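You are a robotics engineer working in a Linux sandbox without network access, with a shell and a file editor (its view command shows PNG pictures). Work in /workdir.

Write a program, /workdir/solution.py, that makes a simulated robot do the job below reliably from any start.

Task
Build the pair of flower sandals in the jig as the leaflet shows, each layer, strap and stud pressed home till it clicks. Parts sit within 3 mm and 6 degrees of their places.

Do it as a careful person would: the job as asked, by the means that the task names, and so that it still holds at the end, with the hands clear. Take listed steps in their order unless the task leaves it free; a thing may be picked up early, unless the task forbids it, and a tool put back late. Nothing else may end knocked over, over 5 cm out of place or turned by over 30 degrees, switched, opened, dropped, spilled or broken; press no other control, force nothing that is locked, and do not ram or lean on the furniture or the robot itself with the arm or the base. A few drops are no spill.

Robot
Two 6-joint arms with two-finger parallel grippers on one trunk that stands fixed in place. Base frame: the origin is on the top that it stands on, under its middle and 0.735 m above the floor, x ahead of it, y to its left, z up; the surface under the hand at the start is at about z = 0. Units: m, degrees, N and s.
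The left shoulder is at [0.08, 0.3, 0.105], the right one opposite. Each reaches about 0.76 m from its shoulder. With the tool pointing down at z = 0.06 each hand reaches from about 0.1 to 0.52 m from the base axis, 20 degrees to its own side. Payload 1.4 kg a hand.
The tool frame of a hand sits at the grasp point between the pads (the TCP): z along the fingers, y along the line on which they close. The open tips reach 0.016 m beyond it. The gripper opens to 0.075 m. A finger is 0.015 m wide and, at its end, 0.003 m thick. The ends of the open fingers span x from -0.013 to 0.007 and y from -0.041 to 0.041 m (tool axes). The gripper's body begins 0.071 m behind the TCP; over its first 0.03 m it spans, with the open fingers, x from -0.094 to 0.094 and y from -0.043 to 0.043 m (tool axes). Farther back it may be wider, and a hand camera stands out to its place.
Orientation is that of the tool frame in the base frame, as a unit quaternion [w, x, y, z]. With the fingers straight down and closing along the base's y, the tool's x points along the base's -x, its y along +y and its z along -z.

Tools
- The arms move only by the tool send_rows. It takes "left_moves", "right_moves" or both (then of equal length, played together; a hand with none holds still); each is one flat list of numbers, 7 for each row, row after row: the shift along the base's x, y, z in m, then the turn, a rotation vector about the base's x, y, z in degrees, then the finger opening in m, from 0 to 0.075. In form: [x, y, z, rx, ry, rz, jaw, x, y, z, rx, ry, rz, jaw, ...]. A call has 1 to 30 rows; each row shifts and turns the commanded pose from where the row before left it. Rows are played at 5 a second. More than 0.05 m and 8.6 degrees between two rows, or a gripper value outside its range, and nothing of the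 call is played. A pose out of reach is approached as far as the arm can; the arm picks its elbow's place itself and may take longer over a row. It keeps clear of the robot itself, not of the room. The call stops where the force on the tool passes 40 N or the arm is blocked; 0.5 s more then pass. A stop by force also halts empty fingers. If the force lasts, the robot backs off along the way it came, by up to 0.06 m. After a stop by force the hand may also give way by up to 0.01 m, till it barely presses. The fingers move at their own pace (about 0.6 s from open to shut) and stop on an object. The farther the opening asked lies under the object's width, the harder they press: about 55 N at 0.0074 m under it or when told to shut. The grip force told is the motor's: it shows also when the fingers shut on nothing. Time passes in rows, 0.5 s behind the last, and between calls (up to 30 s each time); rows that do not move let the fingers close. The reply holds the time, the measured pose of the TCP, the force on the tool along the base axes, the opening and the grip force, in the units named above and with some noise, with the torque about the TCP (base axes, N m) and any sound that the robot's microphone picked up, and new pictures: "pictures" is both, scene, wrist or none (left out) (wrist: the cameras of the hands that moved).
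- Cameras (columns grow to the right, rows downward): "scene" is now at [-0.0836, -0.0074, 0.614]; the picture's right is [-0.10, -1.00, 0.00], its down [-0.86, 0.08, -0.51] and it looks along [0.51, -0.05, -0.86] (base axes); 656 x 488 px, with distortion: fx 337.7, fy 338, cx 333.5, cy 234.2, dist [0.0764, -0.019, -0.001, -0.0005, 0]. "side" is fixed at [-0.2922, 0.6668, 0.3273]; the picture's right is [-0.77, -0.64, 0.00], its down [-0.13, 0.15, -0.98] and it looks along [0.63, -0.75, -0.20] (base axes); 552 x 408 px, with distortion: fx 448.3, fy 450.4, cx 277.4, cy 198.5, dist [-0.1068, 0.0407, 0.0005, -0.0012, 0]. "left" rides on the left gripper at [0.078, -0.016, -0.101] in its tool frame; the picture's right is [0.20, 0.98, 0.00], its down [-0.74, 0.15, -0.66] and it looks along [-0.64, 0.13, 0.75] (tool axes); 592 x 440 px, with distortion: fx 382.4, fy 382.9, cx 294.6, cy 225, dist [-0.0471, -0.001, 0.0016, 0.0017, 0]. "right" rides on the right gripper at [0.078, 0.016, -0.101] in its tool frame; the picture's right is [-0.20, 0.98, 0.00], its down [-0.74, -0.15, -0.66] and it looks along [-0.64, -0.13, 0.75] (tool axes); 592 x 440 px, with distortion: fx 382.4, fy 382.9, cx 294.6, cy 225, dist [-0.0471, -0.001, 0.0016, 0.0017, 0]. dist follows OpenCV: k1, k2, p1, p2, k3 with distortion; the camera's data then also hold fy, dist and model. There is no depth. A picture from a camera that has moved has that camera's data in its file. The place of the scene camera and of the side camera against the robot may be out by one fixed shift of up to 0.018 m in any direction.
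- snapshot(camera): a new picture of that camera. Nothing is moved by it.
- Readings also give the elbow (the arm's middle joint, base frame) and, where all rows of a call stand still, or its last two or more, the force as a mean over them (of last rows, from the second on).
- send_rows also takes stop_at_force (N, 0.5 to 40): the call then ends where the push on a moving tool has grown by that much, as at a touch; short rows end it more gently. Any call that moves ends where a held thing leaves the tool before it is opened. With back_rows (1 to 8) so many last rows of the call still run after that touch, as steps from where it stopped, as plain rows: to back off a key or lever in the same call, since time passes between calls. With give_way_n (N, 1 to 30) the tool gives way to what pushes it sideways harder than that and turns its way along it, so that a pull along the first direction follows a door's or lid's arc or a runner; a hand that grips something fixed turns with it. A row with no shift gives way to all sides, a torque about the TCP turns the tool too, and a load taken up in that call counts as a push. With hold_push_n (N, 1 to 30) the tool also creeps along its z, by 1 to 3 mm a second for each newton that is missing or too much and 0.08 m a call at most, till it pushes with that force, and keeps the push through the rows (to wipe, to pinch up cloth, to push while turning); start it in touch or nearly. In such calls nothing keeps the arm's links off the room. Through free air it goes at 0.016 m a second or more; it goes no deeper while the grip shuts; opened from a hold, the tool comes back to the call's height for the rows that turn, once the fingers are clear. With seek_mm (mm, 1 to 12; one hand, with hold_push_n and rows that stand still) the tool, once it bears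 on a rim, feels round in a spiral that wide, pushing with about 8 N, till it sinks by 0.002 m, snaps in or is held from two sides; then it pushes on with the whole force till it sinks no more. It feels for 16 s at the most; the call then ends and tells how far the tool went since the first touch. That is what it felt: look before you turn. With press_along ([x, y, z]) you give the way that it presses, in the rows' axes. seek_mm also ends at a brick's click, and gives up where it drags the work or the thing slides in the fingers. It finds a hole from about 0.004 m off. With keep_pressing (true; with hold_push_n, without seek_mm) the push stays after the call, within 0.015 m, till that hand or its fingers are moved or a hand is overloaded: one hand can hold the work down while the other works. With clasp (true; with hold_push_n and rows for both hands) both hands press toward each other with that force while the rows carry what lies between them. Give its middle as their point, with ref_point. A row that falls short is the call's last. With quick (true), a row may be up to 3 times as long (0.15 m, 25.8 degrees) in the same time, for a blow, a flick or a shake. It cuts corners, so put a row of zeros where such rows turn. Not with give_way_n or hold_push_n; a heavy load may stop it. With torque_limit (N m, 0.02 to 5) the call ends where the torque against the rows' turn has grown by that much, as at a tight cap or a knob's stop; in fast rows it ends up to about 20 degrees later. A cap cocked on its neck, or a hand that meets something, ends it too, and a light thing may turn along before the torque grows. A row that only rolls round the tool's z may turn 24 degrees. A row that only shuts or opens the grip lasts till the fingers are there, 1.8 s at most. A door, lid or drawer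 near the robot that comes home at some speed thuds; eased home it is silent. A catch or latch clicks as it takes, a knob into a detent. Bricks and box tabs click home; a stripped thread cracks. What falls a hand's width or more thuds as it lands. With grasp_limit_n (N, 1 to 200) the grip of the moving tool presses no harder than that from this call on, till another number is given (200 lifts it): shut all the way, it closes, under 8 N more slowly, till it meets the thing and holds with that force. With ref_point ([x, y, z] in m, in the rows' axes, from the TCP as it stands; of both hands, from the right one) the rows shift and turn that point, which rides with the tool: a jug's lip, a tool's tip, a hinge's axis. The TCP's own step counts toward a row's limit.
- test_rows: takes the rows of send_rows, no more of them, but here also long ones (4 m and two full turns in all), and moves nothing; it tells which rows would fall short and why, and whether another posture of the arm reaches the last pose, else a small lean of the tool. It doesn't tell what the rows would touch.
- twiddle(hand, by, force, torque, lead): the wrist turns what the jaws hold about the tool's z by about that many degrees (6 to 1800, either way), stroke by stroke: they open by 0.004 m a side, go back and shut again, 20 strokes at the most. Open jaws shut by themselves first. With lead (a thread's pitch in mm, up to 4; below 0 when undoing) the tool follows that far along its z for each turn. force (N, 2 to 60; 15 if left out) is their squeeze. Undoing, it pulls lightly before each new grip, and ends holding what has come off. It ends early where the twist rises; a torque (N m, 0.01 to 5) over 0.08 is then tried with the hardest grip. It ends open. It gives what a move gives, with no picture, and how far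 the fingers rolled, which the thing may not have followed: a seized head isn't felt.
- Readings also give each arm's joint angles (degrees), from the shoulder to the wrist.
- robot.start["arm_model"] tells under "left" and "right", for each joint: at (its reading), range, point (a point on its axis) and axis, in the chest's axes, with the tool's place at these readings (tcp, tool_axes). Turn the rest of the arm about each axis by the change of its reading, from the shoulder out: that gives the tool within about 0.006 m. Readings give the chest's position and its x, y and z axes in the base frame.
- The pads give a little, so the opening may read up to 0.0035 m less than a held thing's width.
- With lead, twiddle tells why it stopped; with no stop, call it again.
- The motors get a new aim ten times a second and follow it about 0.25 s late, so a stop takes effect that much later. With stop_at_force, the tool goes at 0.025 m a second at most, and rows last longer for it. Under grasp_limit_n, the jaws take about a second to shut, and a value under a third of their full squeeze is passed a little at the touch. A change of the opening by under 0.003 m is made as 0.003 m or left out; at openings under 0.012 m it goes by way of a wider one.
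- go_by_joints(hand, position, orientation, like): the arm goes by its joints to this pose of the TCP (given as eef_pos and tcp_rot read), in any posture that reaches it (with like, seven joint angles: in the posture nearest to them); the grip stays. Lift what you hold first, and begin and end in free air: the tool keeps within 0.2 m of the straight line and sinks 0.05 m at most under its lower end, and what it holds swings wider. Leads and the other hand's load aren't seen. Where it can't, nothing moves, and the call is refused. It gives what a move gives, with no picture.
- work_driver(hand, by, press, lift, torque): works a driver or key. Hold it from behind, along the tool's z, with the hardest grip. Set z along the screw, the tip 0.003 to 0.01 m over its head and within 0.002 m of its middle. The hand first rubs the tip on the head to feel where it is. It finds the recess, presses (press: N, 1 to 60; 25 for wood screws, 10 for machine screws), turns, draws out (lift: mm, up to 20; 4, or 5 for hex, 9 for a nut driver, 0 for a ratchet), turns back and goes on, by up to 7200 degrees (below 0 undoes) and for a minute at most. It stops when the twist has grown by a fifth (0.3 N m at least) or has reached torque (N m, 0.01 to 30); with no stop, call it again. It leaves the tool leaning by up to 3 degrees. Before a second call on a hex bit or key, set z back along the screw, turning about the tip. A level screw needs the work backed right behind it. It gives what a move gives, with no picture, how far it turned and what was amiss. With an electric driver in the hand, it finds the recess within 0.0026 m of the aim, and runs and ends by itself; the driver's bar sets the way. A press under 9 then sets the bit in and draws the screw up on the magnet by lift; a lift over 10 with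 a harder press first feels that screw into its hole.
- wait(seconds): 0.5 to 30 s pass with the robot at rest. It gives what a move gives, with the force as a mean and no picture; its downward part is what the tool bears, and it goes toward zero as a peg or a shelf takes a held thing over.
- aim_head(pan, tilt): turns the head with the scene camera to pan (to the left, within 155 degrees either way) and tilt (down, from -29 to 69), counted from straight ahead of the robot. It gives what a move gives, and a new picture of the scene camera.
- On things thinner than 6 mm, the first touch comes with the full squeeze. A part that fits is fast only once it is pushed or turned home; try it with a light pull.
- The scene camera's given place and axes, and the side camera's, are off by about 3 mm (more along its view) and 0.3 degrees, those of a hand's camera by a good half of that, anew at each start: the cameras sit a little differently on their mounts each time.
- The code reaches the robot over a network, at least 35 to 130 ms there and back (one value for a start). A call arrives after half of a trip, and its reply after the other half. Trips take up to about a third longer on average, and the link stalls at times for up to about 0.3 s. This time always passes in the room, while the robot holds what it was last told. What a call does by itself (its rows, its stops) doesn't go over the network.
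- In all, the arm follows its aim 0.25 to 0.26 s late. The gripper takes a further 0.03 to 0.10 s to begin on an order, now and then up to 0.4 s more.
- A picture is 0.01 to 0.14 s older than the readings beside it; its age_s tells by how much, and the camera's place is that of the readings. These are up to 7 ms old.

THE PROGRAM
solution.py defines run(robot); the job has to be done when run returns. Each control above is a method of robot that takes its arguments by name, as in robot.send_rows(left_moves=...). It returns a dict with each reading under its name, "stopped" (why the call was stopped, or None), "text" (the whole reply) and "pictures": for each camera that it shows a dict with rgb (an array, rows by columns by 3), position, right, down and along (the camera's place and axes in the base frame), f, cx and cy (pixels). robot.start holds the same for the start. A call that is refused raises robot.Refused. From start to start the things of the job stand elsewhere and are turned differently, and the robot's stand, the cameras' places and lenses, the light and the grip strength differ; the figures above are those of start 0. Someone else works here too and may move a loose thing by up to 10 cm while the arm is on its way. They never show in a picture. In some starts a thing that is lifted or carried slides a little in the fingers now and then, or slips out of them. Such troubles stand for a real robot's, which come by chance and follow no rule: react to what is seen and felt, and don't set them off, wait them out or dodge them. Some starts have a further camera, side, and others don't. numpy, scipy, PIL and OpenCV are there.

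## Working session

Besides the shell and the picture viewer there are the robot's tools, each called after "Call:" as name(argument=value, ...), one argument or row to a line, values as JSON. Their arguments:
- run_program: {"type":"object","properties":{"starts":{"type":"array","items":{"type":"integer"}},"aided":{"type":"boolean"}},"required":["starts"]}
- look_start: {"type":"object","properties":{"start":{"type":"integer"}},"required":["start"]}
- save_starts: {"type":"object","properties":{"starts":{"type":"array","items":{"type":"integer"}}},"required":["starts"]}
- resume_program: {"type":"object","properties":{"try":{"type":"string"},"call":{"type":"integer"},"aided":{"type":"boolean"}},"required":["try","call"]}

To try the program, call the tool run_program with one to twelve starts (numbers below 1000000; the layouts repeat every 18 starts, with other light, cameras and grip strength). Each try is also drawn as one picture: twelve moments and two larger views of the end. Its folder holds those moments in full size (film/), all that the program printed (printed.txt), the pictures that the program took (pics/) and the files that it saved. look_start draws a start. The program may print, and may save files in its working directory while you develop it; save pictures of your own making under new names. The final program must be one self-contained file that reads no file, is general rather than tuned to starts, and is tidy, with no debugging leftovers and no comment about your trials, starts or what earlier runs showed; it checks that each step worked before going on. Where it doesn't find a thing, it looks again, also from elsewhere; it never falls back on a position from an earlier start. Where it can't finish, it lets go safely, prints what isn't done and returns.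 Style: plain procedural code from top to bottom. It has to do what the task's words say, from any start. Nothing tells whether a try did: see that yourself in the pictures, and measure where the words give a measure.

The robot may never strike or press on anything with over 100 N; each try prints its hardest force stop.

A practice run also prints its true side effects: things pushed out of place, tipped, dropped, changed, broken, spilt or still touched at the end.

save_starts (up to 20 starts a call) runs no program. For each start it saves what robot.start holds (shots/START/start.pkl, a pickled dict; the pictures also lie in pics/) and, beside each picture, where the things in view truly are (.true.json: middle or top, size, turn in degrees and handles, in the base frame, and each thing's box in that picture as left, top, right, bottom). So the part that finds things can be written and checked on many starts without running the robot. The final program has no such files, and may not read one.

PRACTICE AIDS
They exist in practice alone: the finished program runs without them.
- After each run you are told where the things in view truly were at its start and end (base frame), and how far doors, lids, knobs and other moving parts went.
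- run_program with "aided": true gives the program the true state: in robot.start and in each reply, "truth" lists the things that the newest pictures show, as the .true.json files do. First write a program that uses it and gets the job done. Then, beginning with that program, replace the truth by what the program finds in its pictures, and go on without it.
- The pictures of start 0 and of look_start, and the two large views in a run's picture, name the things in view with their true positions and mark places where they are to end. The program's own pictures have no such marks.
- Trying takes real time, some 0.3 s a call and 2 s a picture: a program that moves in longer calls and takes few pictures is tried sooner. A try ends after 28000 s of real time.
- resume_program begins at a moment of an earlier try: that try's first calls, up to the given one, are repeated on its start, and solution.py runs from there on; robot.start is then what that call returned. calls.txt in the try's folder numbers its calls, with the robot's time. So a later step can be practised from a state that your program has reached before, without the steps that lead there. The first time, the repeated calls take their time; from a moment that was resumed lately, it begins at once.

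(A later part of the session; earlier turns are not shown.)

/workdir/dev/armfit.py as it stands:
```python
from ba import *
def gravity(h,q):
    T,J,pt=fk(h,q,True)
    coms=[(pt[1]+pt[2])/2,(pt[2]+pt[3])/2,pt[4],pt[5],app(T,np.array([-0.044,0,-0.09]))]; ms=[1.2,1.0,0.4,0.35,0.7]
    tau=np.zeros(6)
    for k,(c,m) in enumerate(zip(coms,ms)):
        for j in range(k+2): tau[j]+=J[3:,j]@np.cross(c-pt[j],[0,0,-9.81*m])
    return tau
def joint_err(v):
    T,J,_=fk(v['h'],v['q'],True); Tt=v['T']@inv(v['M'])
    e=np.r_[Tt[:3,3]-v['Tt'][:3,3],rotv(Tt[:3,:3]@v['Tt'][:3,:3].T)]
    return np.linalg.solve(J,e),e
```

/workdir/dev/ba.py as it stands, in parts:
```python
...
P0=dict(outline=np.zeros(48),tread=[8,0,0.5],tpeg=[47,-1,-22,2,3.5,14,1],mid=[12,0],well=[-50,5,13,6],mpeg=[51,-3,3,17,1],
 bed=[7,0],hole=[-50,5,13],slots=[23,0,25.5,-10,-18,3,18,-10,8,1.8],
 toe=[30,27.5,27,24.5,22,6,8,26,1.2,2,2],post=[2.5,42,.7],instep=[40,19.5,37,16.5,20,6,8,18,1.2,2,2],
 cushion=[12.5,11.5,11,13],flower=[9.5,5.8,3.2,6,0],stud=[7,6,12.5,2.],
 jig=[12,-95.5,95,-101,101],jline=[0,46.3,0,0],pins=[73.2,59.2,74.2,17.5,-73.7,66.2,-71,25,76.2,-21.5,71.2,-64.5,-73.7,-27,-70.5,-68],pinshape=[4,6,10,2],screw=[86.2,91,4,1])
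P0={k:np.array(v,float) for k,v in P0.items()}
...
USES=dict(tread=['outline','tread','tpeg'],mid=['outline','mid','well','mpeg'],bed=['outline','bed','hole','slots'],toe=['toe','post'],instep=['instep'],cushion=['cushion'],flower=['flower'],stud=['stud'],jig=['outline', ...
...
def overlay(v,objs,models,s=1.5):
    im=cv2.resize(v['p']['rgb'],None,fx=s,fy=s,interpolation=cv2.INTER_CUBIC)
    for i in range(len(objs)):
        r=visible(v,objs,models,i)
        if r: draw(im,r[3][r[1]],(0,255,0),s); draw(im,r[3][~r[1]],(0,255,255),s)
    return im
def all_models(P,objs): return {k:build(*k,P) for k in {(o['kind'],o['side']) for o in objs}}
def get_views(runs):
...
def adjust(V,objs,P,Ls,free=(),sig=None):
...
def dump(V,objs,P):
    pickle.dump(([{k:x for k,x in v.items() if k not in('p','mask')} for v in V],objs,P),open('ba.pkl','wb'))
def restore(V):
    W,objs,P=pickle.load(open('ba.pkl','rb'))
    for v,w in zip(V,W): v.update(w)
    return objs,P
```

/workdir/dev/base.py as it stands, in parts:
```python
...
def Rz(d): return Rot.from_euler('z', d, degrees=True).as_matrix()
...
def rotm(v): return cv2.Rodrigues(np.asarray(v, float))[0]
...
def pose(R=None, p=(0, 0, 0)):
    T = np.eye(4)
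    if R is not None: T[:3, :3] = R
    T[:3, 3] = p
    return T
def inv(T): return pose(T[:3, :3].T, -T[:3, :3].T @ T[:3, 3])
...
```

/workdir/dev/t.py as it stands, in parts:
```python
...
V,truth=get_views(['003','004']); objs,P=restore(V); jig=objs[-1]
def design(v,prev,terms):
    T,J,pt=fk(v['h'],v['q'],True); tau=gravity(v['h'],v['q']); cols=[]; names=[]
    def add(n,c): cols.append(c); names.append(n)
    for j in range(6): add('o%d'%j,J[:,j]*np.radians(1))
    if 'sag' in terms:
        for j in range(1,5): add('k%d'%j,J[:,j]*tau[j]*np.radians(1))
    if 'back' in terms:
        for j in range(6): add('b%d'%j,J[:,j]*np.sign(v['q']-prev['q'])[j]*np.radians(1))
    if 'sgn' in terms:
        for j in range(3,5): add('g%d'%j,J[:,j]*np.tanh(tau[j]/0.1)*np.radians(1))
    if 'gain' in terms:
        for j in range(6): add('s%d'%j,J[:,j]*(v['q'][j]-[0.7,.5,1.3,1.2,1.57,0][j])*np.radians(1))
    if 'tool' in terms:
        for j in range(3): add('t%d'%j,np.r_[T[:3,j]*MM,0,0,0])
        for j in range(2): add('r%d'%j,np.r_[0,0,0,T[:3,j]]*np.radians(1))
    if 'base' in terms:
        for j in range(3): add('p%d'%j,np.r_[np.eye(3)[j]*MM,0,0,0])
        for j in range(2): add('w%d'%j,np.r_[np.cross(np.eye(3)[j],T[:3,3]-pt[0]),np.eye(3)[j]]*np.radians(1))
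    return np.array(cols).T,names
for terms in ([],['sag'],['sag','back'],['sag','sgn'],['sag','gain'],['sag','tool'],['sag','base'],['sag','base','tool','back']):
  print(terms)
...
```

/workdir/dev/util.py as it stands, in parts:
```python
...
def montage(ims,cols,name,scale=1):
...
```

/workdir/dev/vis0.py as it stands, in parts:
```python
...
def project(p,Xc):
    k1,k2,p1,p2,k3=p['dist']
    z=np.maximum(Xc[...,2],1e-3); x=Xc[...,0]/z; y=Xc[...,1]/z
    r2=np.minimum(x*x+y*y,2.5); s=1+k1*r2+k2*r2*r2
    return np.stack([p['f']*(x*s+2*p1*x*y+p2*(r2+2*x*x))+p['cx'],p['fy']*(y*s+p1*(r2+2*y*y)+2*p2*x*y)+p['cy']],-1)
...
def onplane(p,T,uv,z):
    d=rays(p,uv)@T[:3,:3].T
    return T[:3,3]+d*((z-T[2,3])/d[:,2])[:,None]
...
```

```bash
cd /workdir/dev; python3 - <<'EOF'
s=open('t.py').read()
a=s.index("def design"); b=s.index("for terms in")
open('armfit.py','a').write(s[a:b]+'''
def armfit(V,terms,use,show=True):
    for h in ('left','right'):
        A=[];b=[];I=[]
        for i,v in enumerate(V):
            if v['h']==h and use(v):
                D,names=design(v,V[i-1],terms); e=joint_err(v)[1]
                # weight by what the picture knows
                Rc=v['T'][:3,:3]; r=v['T'][:3,3]-(v['T']@inv(v['M']))[:3,3]; K=np.zeros((6,6)); K[:3,:3]=K[3:,3:]=Rc.T; K[:3,3:]=Rc.T@np.cross(np.eye(3),r).T
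                C=np.linalg.inv(K.T@v['H']@K/4+np.eye(6)*1e-3)+np.diag([.0005]*3+[.002]*3)**2
                Wm=np.linalg.cholesky(np.linalg.inv(C)).T; A.append(Wm@D); b.append(Wm@e); I.append((i,D,e))
        A=np.array(A);b=np.array(b); w=np.ones(len(A))
        for _ in range(5):
            x=np.linalg.solve(np.einsum('n,nij,nik->jk',w,A,A)+0.1*np.eye(A.shape[2]),np.einsum('n,nij,ni->j',w,A,b)); r=np.linalg.norm(b-A@x,axis=1); w=1/(1+(r/4)**2)
        R=np.array([e-D@x for i,D,e in I])*([1000]*3+[57.3]*3)
        if show: print('  ',h,len(A),'%.2f'%np.median(r),1.48*np.median(np.abs(R),0),' '.join('%s %.2f'%(n,a) for n,a in zip(names,x)))
        for i,v in enumerate(V):
            if v['h']==h:
                e=design(v,V[i-1],terms)[0]@x; v['Tp']=pose(rotm(e[3:])@v['Tt'][:3,:3],v['Tt'][:3,3]+e[:3])@v['M']
''')
EOF
cat > ba4.py <<'EOF'
from armfit import *
V,truth=get_views(['003','004']); objs,P=restore(V); jig=objs[-1]
J=[v for v in V if v['tag']=='jig']
for o in objs:
    if o['kind'] in ('toe','instep','jig'): o['T0']=o['T'].copy()
# place the jig by the small parts seen with it
def shift(D):
    jig['T']=D@jig['T']; jig['T0']=jig['T'].copy()
    for v in J: v['T']=D@v['T']
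models=all_models(P,objs); small=[o for o in objs if o['kind'] in ('stud','cushion','mid','tread')]
from scipy.optimize import minimize
obs=[]
for v in J:
    im=v['p']['rgb'].astype(float)+5
    for kind,m in (('cushion',im[...,2]>1.5*im[...,0]),('stud',(im[...,2]<0.2*im[...,0])&(im[...,1]>0.55*im[...,0])&(im[...,0]>90))):
        n,lab,st,c=cv2.connectedComponentsWithStats(m.astype(np.uint8))
        for k in range(1,n):
            if st[k,4]>60 and v['mask'][lab==k].min()>3:
                X=onplane(v['p'],v['T'],[c[k]],0.006)[0]; o=min((o for o in objs if o['kind']==kind),key=lambda o:np.linalg.norm(o['T'][:3,3]-X))
                if np.linalg.norm(o['T'][:3,3]-X)<0.03: obs.append((v,c[k],o['T'][:3,3]+[0,0,.0063]))
from scipy.optimize import least_squares
mk=lambda x: pose(None,[.32,-.04,0])@pose(Rz(x[3]),x[:3]*MM)@pose(None,[-.32,.04,0])
s=least_squares(lambda x:np.concatenate([project(v['p'],app(inv(mk(x)@v['T']),X))-u for v,u,X in obs]),np.zeros(4),loss='soft_l1'); print(len(obs),s.x,np.median(np.abs(s.fun)))
dz=s.x[2]; shift(mk(s.x)); jig['T'][2,3]=0; jig['T0']=jig['T'].copy(); P['jig'][0]+=dz; P0['jig'][0]+=dz
terms=['sag','base','tool']
armfit(V,terms,lambda v:v['tag']=='jig')
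for v in V:
    if v['tag']!='jig': v['T']=v['Tp'].copy()
free=[k for k in P if k!='outline']
adjust(V,objs,P,[8,8,6,6],free=[k for k in free if k not in USES['jig']],sig=[.002]*3+[.008]*3)
armfit(V,terms,lambda v:v['inl']>0.4 and v['n']>100)
for v in V:
    if v['inl']<0.5: v['T']=v['Tp'].copy()
adjust(V,objs,P,[8,6,6,5,4,4,3,3],free=list(P),sig=[.002]*3+[.008]*3)
armfit(V,terms,lambda v:v['inl']>0.5 and v['n']>100)
for k in P: print(k,P[k])
print(np.percentile([v['inl'] for v in V],[5,25,50,75]))
models=all_models(P,objs)
montage([overlay(V[i],objs,models,1) for i in (0,28,36,52,60,72)],3,'a')
dump(V,objs,P)
EOF
cp ba.pkl ba_3.pkl; time python3 ba4.py
```

```text
81 [-2.99 -4.69  3.76  1.53] 1.6313126020298796
   left 33 2.20 [0.88 0.78 0.5  0.05 0.07 0.18] o0 0.39 o1 0.46 o2 -0.51 o3 -1.81 o4 2.60 o5 -0.80 k1 0.05 k2 0.03 k3 0.50 k4 0.73 t0 0.23 t1 -0.24 t2 -1.67 r0 -0.11 r1 -0.18 p0 -10.32 p1 -5.23 p2 1.98 w0 -0.01 w1 -1.01
   right 28 1.93 [0.78 0.73 0.35 0.15 0.1  0.14] o0 0.62 o1 0.68 o2 -0.31 o3 4.27 o4 2.02 o5 -2.94 k1 -0.00 k2 0.04 k3 0.78 k4 -0.22 t0 -0.07 t1 0.36 t2 -3.06 r0 0.03 r1 -0.08 p0 18.55 p1 1.42 p2 -1.43 w0 0.05 w1 -0.51
8 {'flower': 2.8, 'cushion': 2.04, 'mid': 3.15, 'bed': 2.89, 'toe': 2.57, 'instep': 2.36, 'stud': 2.12, 'tread': 2.59, 'jig': 0.68}
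8 {'flower': 2.45, 'cushion': 1.05, 'mid': 2.3, 'bed': 2.54, 'toe': 2.52, 'instep': 2.16, 'stud': 1.45, 'tread': 1.81, 'jig': 0.43}
6 {'flower': 1.85, 'cushion': 0.73, 'mid': 1.28, 'bed': 1.76, 'toe': 1.91, 'instep': 1.6, 'stud': 1.01, 'tread': 1.11, 'jig': 0.36}
6 {'flower': 1.57, 'cushion': 0.7, 'mid': 0.93, 'bed': 1.57, 'toe': 1.87, 'instep': 1.55, 'stud': 0.81, 'tread': 0.92, 'jig': 0.35}
   left 99 2.72 [1.06 0.85 0.55 0.12 0.12 0.13] o0 0.55 o1 0.76 o2 0.18 o3 -2.17 o4 2.68 o5 -0.83 k1 0.03 k2 -0.05 k3 0.64 k4 1.21 t0 -0.56 t1 -0.13 t2 -0.07 r0 -0.05 r1 0.04 p0 -10.04 p1 -3.92 p2 3.86 w0 -0.23 w1 -1.06
   right 49 2.79 [0.55 0.63 0.67 0.25 0.19 0.15] o0 0.66 o1 0.57 o2 0.56 o3 4.13 o4 1.93 o5 -2.75 k1 -0.00 k2 -0.08 k3 0.87 k4 0.10 t0 -0.61 t1 0.23 t2 -2.30 r0 0.02 r1 0.12 p0 18.96 p1 1.38 p2 -1.40 w0 0.19 w1 -0.59
8 {'flower': 1.48, 'cushion': 0.73, 'mid': 0.9, 'bed': 2.15, 'toe': 2.28, 'instep': 1.96, 'stud': 0.69, 'tread': 0.97, 'jig': 0.38}
6 {'flower': 0.82, 'cushion': 0.48, 'mid': 0.51, 'bed': 1.36, 'toe': 1.7, 'instep': 1.47, 'stud': 0.39, 'tread': 0.49, 'jig': 0.25}
6 {'flower': 0.55, 'cushion': 0.38, 'mid': 0.39, 'bed': 1.17, 'toe': 1.6, 'instep': 1.31, 'stud': 0.3, 'tread': 0.37, 'jig': 0.23}
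5 {'flower': 0.42, 'mid': 0.32, 'bed': 0.89, 'toe': 1.37, 'instep': 1.11, 'stud': 0.27, 'tread': 0.34, 'cushion': 0.34, 'jig': 0.22}
4 {'flower': 0.35, 'mid': 0.28, 'bed': 0.61, 'toe': 1.15, 'instep': 0.97, 'stud': 0.27, 'tread': 0.31, 'cushion': 0.31, 'jig': 0.21}
4 {'flower': 0.33, 'mid': 0.27, 'bed': 0.53, 'toe': 1.14, 'instep': 0.94, 'stud': 0.26, 'tread': 0.31, 'cushion': 0.31, 'jig': 0.2}
3 {'flower': 0.3, 'mid': 0.26, 'bed': 0.44, 'toe': 0.96, 'instep': 0.81, 'stud': 0.26, 'tread': 0.29, 'cushion': 0.3, 'jig': 0.19}
3 {'flower': 0.29, 'mid': 0.26, 'bed': 0.43, 'toe': 0.96, 'instep': 0.8, 'stud': 0.26, 'tread': 0.29, 'cushion': 0.3, 'jig': 0.19}
   left 115 1.97 [0.78 0.64 0.33 0.05 0.07 0.16] o0 0.58 o1 0.67 o2 -0.24 o3 -1.90 o4 2.63 o5 -0.85 k1 0.03 k2 -0.02 k3 0.56 k4 0.83 t0 -0.72 t1 -0.07 t2 0.37 r0 -0.09 r1 -0.12 p0 -9.21 p1 -3.80 p2 1.30 w0 -0.03 w1 -0.91
   right 57 1.85 [0.52 0.57 0.32 0.14 0.1  0.14] o0 0.62 o1 0.70 o2 -0.09 o3 4.23 o4 1.83 o5 -2.65 k1 0.01 k2 0.04 k3 0.70 k4 0.14 t0 -1.06 t1 0.14 t2 -0.58 r0 0.04 r1 0.03 p0 19.73 p1 2.00 p2 -2.48 w0 0.23 w1 -0.84
outline [-0.54 -0.46 -0.52 -0.34 -0.21 -0.13 -0.01  0.09  0.16  0.23  0.    0.   -0.14 -0.1  -0.08 -0.05  0.02  0.02  0.05  0.06  0.1   0.12  0.3   0.37  0.48  0.61  0.73  0.76  0.79  0.79  0.83  0.81  0.8
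  0.73  0.64  0.63  0.58  0.64  0.67  0.74  0.74  0.67  0.6   0.53  0.39  0.21 -0.08 -0.31]
tread [ 7.5  -0.32  0.5 ]
tpeg [ 47.05  -0.01 -21.32   0.7    3.02  13.     2.52]
mid [12.35  0.  ]
well [-48.08   0.56  13.37   6.53]
mpeg [51.02 -2.09  1.51 16.23  0.82]
bed [6.78 0.32]
hole [-48.42   1.58  12.2 ]
slots [ 21.75  -1.07  27.72  -6.23 -18.09   3.02  17.87  -3.38   7.02   1.82]
toe [27.78 28.16 26.08 24.77 22.03  5.76  8.39 26.64  1.2   1.92  1.88]
post [ 1.79 39.39  0.6 ]
instep [39.12 19.65 37.86 17.   18.02  6.14  6.87 18.35  0.53  2.08  1.72]
cushion [12.3  11.1  10.38 12.96]
flower [9.36 6.5  3.21 5.47 0.  ]
stud [ 6.92  6.55 12.19  1.89]
jig [ 14.02 -95.04  94.6  -99.26  99.76]
jline [ 0.05 45.56 -0.   -0.67]
pins [ 72.8   60.19  73.54  18.26 -72.11  65.91 -70.87  25.24  75.55 -20.36  70.49 -62.49 -72.1  -26.31 -70.87 -67.02]
pinshape [4.54 5.58 9.03 1.99]
screw [85.25 90.26  3.96  1.49]
[0.4  0.74 0.82 0.86]
real	0m33.766s
user	0m49.979s
sys	0m0.572s
```

View /workdir/view/a.png

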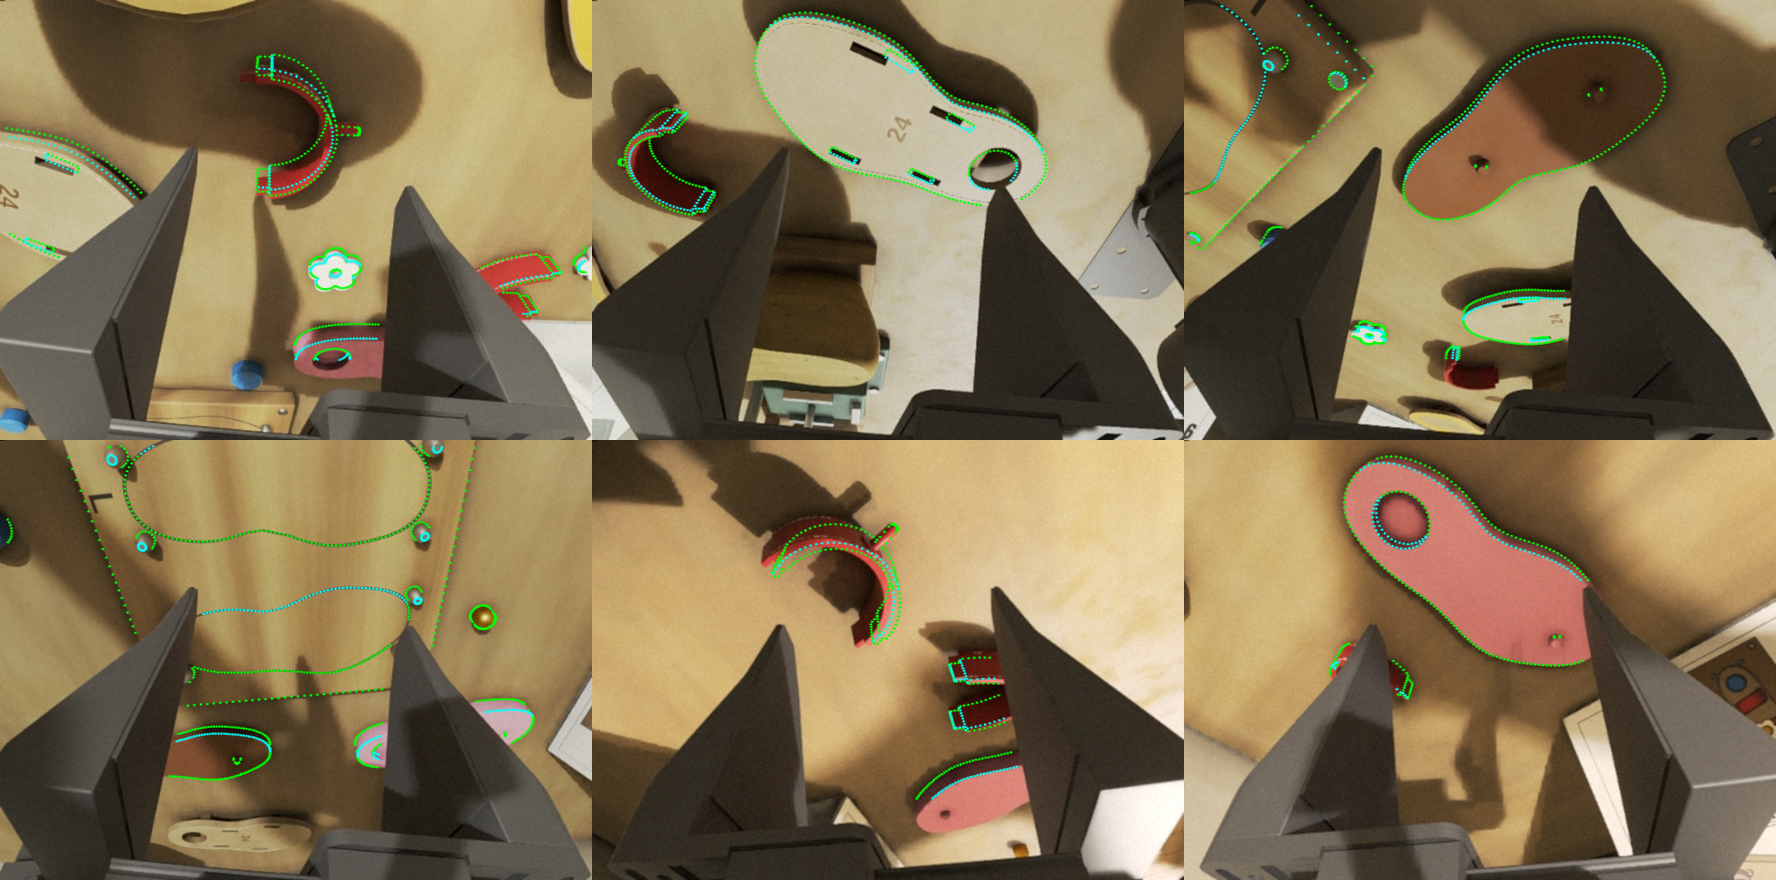

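```bash
cd /workdir; ls; ls dev runs; wc -l dev/*.py; cat dev/base.py
```

```text
dev
pics
runs
shots
solution.py
start0
view
dev:
armfit.py
ba.pkl
ba.py
ba1.py
ba2.py
ba3.py
ba4.py
ba_1.pkl
ba_2.pkl
ba_3.pkl
base.py
e1.py
e2.py
e3.py
fitfinger.py
kin.py
mesh.py
outline0.npy
outline1.npy
t.py
util.py
vis0.py

runs:
002_start0
003_start0
004_start0
   50 dev/armfit.py
  196 dev/ba.py
   12 dev/ba1.py
   52 dev/ba2.py
   13 dev/ba3.py
   40 dev/ba4.py
   92 dev/base.py
   10 dev/e1.py
   33 dev/e2.py
   34 dev/e3.py
   55 dev/fitfinger.py
   31 dev/kin.py
   89 dev/mesh.py
   32 dev/t.py
   19 dev/util.py
   23 dev/vis0.py
  781 total
import pickle, time
import numpy as np, cv2
from scipy.spatial.transform import Rotation as Rot

S = {}
LOG = []
JOINTS = (0, 1, 3, 4, 5, 6)
def quat_R(q): return Rot.from_quat([q[1], q[2], q[3], q[0]]).as_matrix()
def Rz(d): return Rot.from_euler('z', d, degrees=True).as_matrix()
def Ry(d): return Rot.from_euler('y', d, degrees=True).as_matrix()
def Rx(d): return Rot.from_euler('x', d, degrees=True).as_matrix()
def rotm(v): return cv2.Rodrigues(np.asarray(v, float))[0]
def rotv(R): return Rot.from_matrix(R).as_rotvec()
def pose(R=None, p=(0, 0, 0)):
    T = np.eye(4)
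    if R is not None: T[:3, :3] = R
    T[:3, 3] = p
    return T
def inv(T): return pose(T[:3, :3].T, -T[:3, :3].T @ T[:3, 3])
DOWN = np.diag([-1., 1, -1])

def load_arm(start, h):
    m = start['arm_model'][h]; c = np.array(start['chest position'])
    ax = np.array([m['axis'][i] for i in JOINTS], float); ax /= np.linalg.norm(ax, axis=1)[:, None]
    u, _, v = np.linalg.svd(np.array(m['tool_axes']).T)
    return dict(axis=ax, point=np.array([m['point'][i] for i in JOINTS]) + c, at=np.radians([m['at'][i] for i in JOINTS]),
                range=np.radians([m['range'][i] for i in JOINTS]), tool=pose(u @ v, np.array(m['tcp']) + c))
def fk(h, q, jac=False):
    a = S['arm'][h]; R = np.eye(3); t = np.zeros(3); ax = []; pt = []
    for i in range(6):
        ax.append(R @ a['axis'][i]); pt.append(R @ a['point'][i] + t)
        E = rotm(a['axis'][i] * (q[i] - a['at'][i]))
        t = t + R @ (a['point'][i] - E @ a['point'][i]); R = R @ E
    T = pose(R, t) @ a['tool']
    if not jac: return T
    ax = np.array(ax); pt = np.array(pt)
    return T, np.vstack([np.cross(ax, T[:3, 3] - pt).T, ax.T]), pt
def ik(h, T, q=None, margin=2.0):
    a = S['arm'][h]
    if q is None:
        d = T[:2, 3] - a['point'][0][:2]
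        q = np.radians([0, 30, 75, 70, 90, 0]); q[0] = np.arctan2(d[1], d[0]) * a['axis'][0][2]
        rv = rotv(fk(h, q)[:3, :3].T @ T[:3, :3])
        q[5] = np.clip(rv[2] * (a['axis'][5] @ a['tool'][:3, 2]), -2, 2)
    q = np.array(q, float); lo, hi = a['range'][:, 0] + np.radians(margin), a['range'][:, 1] - np.radians(margin)
    for _ in range(40):
        C, J, _ = fk(h, q, True)
        e = np.r_[T[:3, 3] - C[:3, 3], rotv(T[:3, :3] @ C[:3, :3].T) * 0.2]
        if np.linalg.norm(e) < 1e-4: return q
        J[3:] *= 0.2
        dq = np.linalg.solve(J.T @ J + 1e-5 * np.eye(6), J.T @ e)
        qn = np.clip(q + dq * min(1, 0.5 / np.abs(dq).max()), lo, hi)
        if np.abs(qn - q).max() < 1e-4: break
        q = qn
    return None
def init(robot):
    S['robot'] = robot; S['last'] = dict(robot.start)
    if 'arm_model' in robot.start: S['arm'] = {h: load_arm(robot.start, h) for h in ('left', 'right')}
    S['jaw'] = {h: 0.075 for h in ('left', 'right')}
    LOG.append(('start', robot.start))
def keep(tag, r):
    S['last'].update(r); LOG.append((tag, dict(S['last'], pictures=r.get('pictures', {}), text=r.get('text')))); return r
def save(name='log.pkl'):
    out = []
    for t, r in LOG:
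        r = dict(r); r['pictures'] = {k: dict(v, rgb=cv2.imencode('.png', v['rgb'])[1]) for k, v in r['pictures'].items()}
        out.append((t, r))
    pickle.dump(out, open(name, 'wb'))
def tcp(h): return pose(quat_R(S['last'][h + '_tcp_rot']), S['last'][h + '_eef_pos'])
def joints(h): return np.radians([S['last'][h + '_joint angles'][i] for i in JOINTS])
def send(h, rows, tag='move', pictures='none', **kw):
    while rows:
        part, rows = rows[:30], rows[30:]
        r = S['robot'].send_rows(**{h + '_moves': [float(x) for row in part for x in row]}, pictures=pictures if not rows else 'none', **kw)
        keep(tag, r)
        if r['stopped']: print('stopped', r['stopped']); break
    return r
def rows_between(A, B, jaw, step=0.03, astep=7):
    d = B[:3, 3] - A[:3, 3]; rv = np.degrees(rotv(B[:3, :3] @ A[:3, :3].T))
    n = max(1, int(np.ceil(max(np.linalg.norm(d) / step, np.linalg.norm(rv) / astep))))
    return [list(d / n) + list(rv / n) + [jaw]] * n
def move(h, T, jaw=None, step=0.03, astep=7, hold=0, **kw):
    if jaw is not None: S['jaw'][h] = jaw
    return send(h, rows_between(tcp(h), T, S['jaw'][h], step, astep) + [[0] * 6 + [S['jaw'][h]]] * hold, **kw)
def jmove(h, q1, **kw):
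    q0 = joints(h); n = max(1, int(np.abs(q1 - q0).max() / np.radians(10)) + 1)
    rows = []; A = fk(h, q0)
    for i in range(1, n + 1):
        B = fk(h, q0 + (q1 - q0) * i / n); rows += rows_between(A, B, S['jaw'][h], 0.04, 8); A = B
    return send(h, rows + [[0] * 6 + [S['jaw'][h]]], **kw)
def snap(c, tag='snap'):
    return keep(tag, S['robot'].snapshot(camera=c))
```

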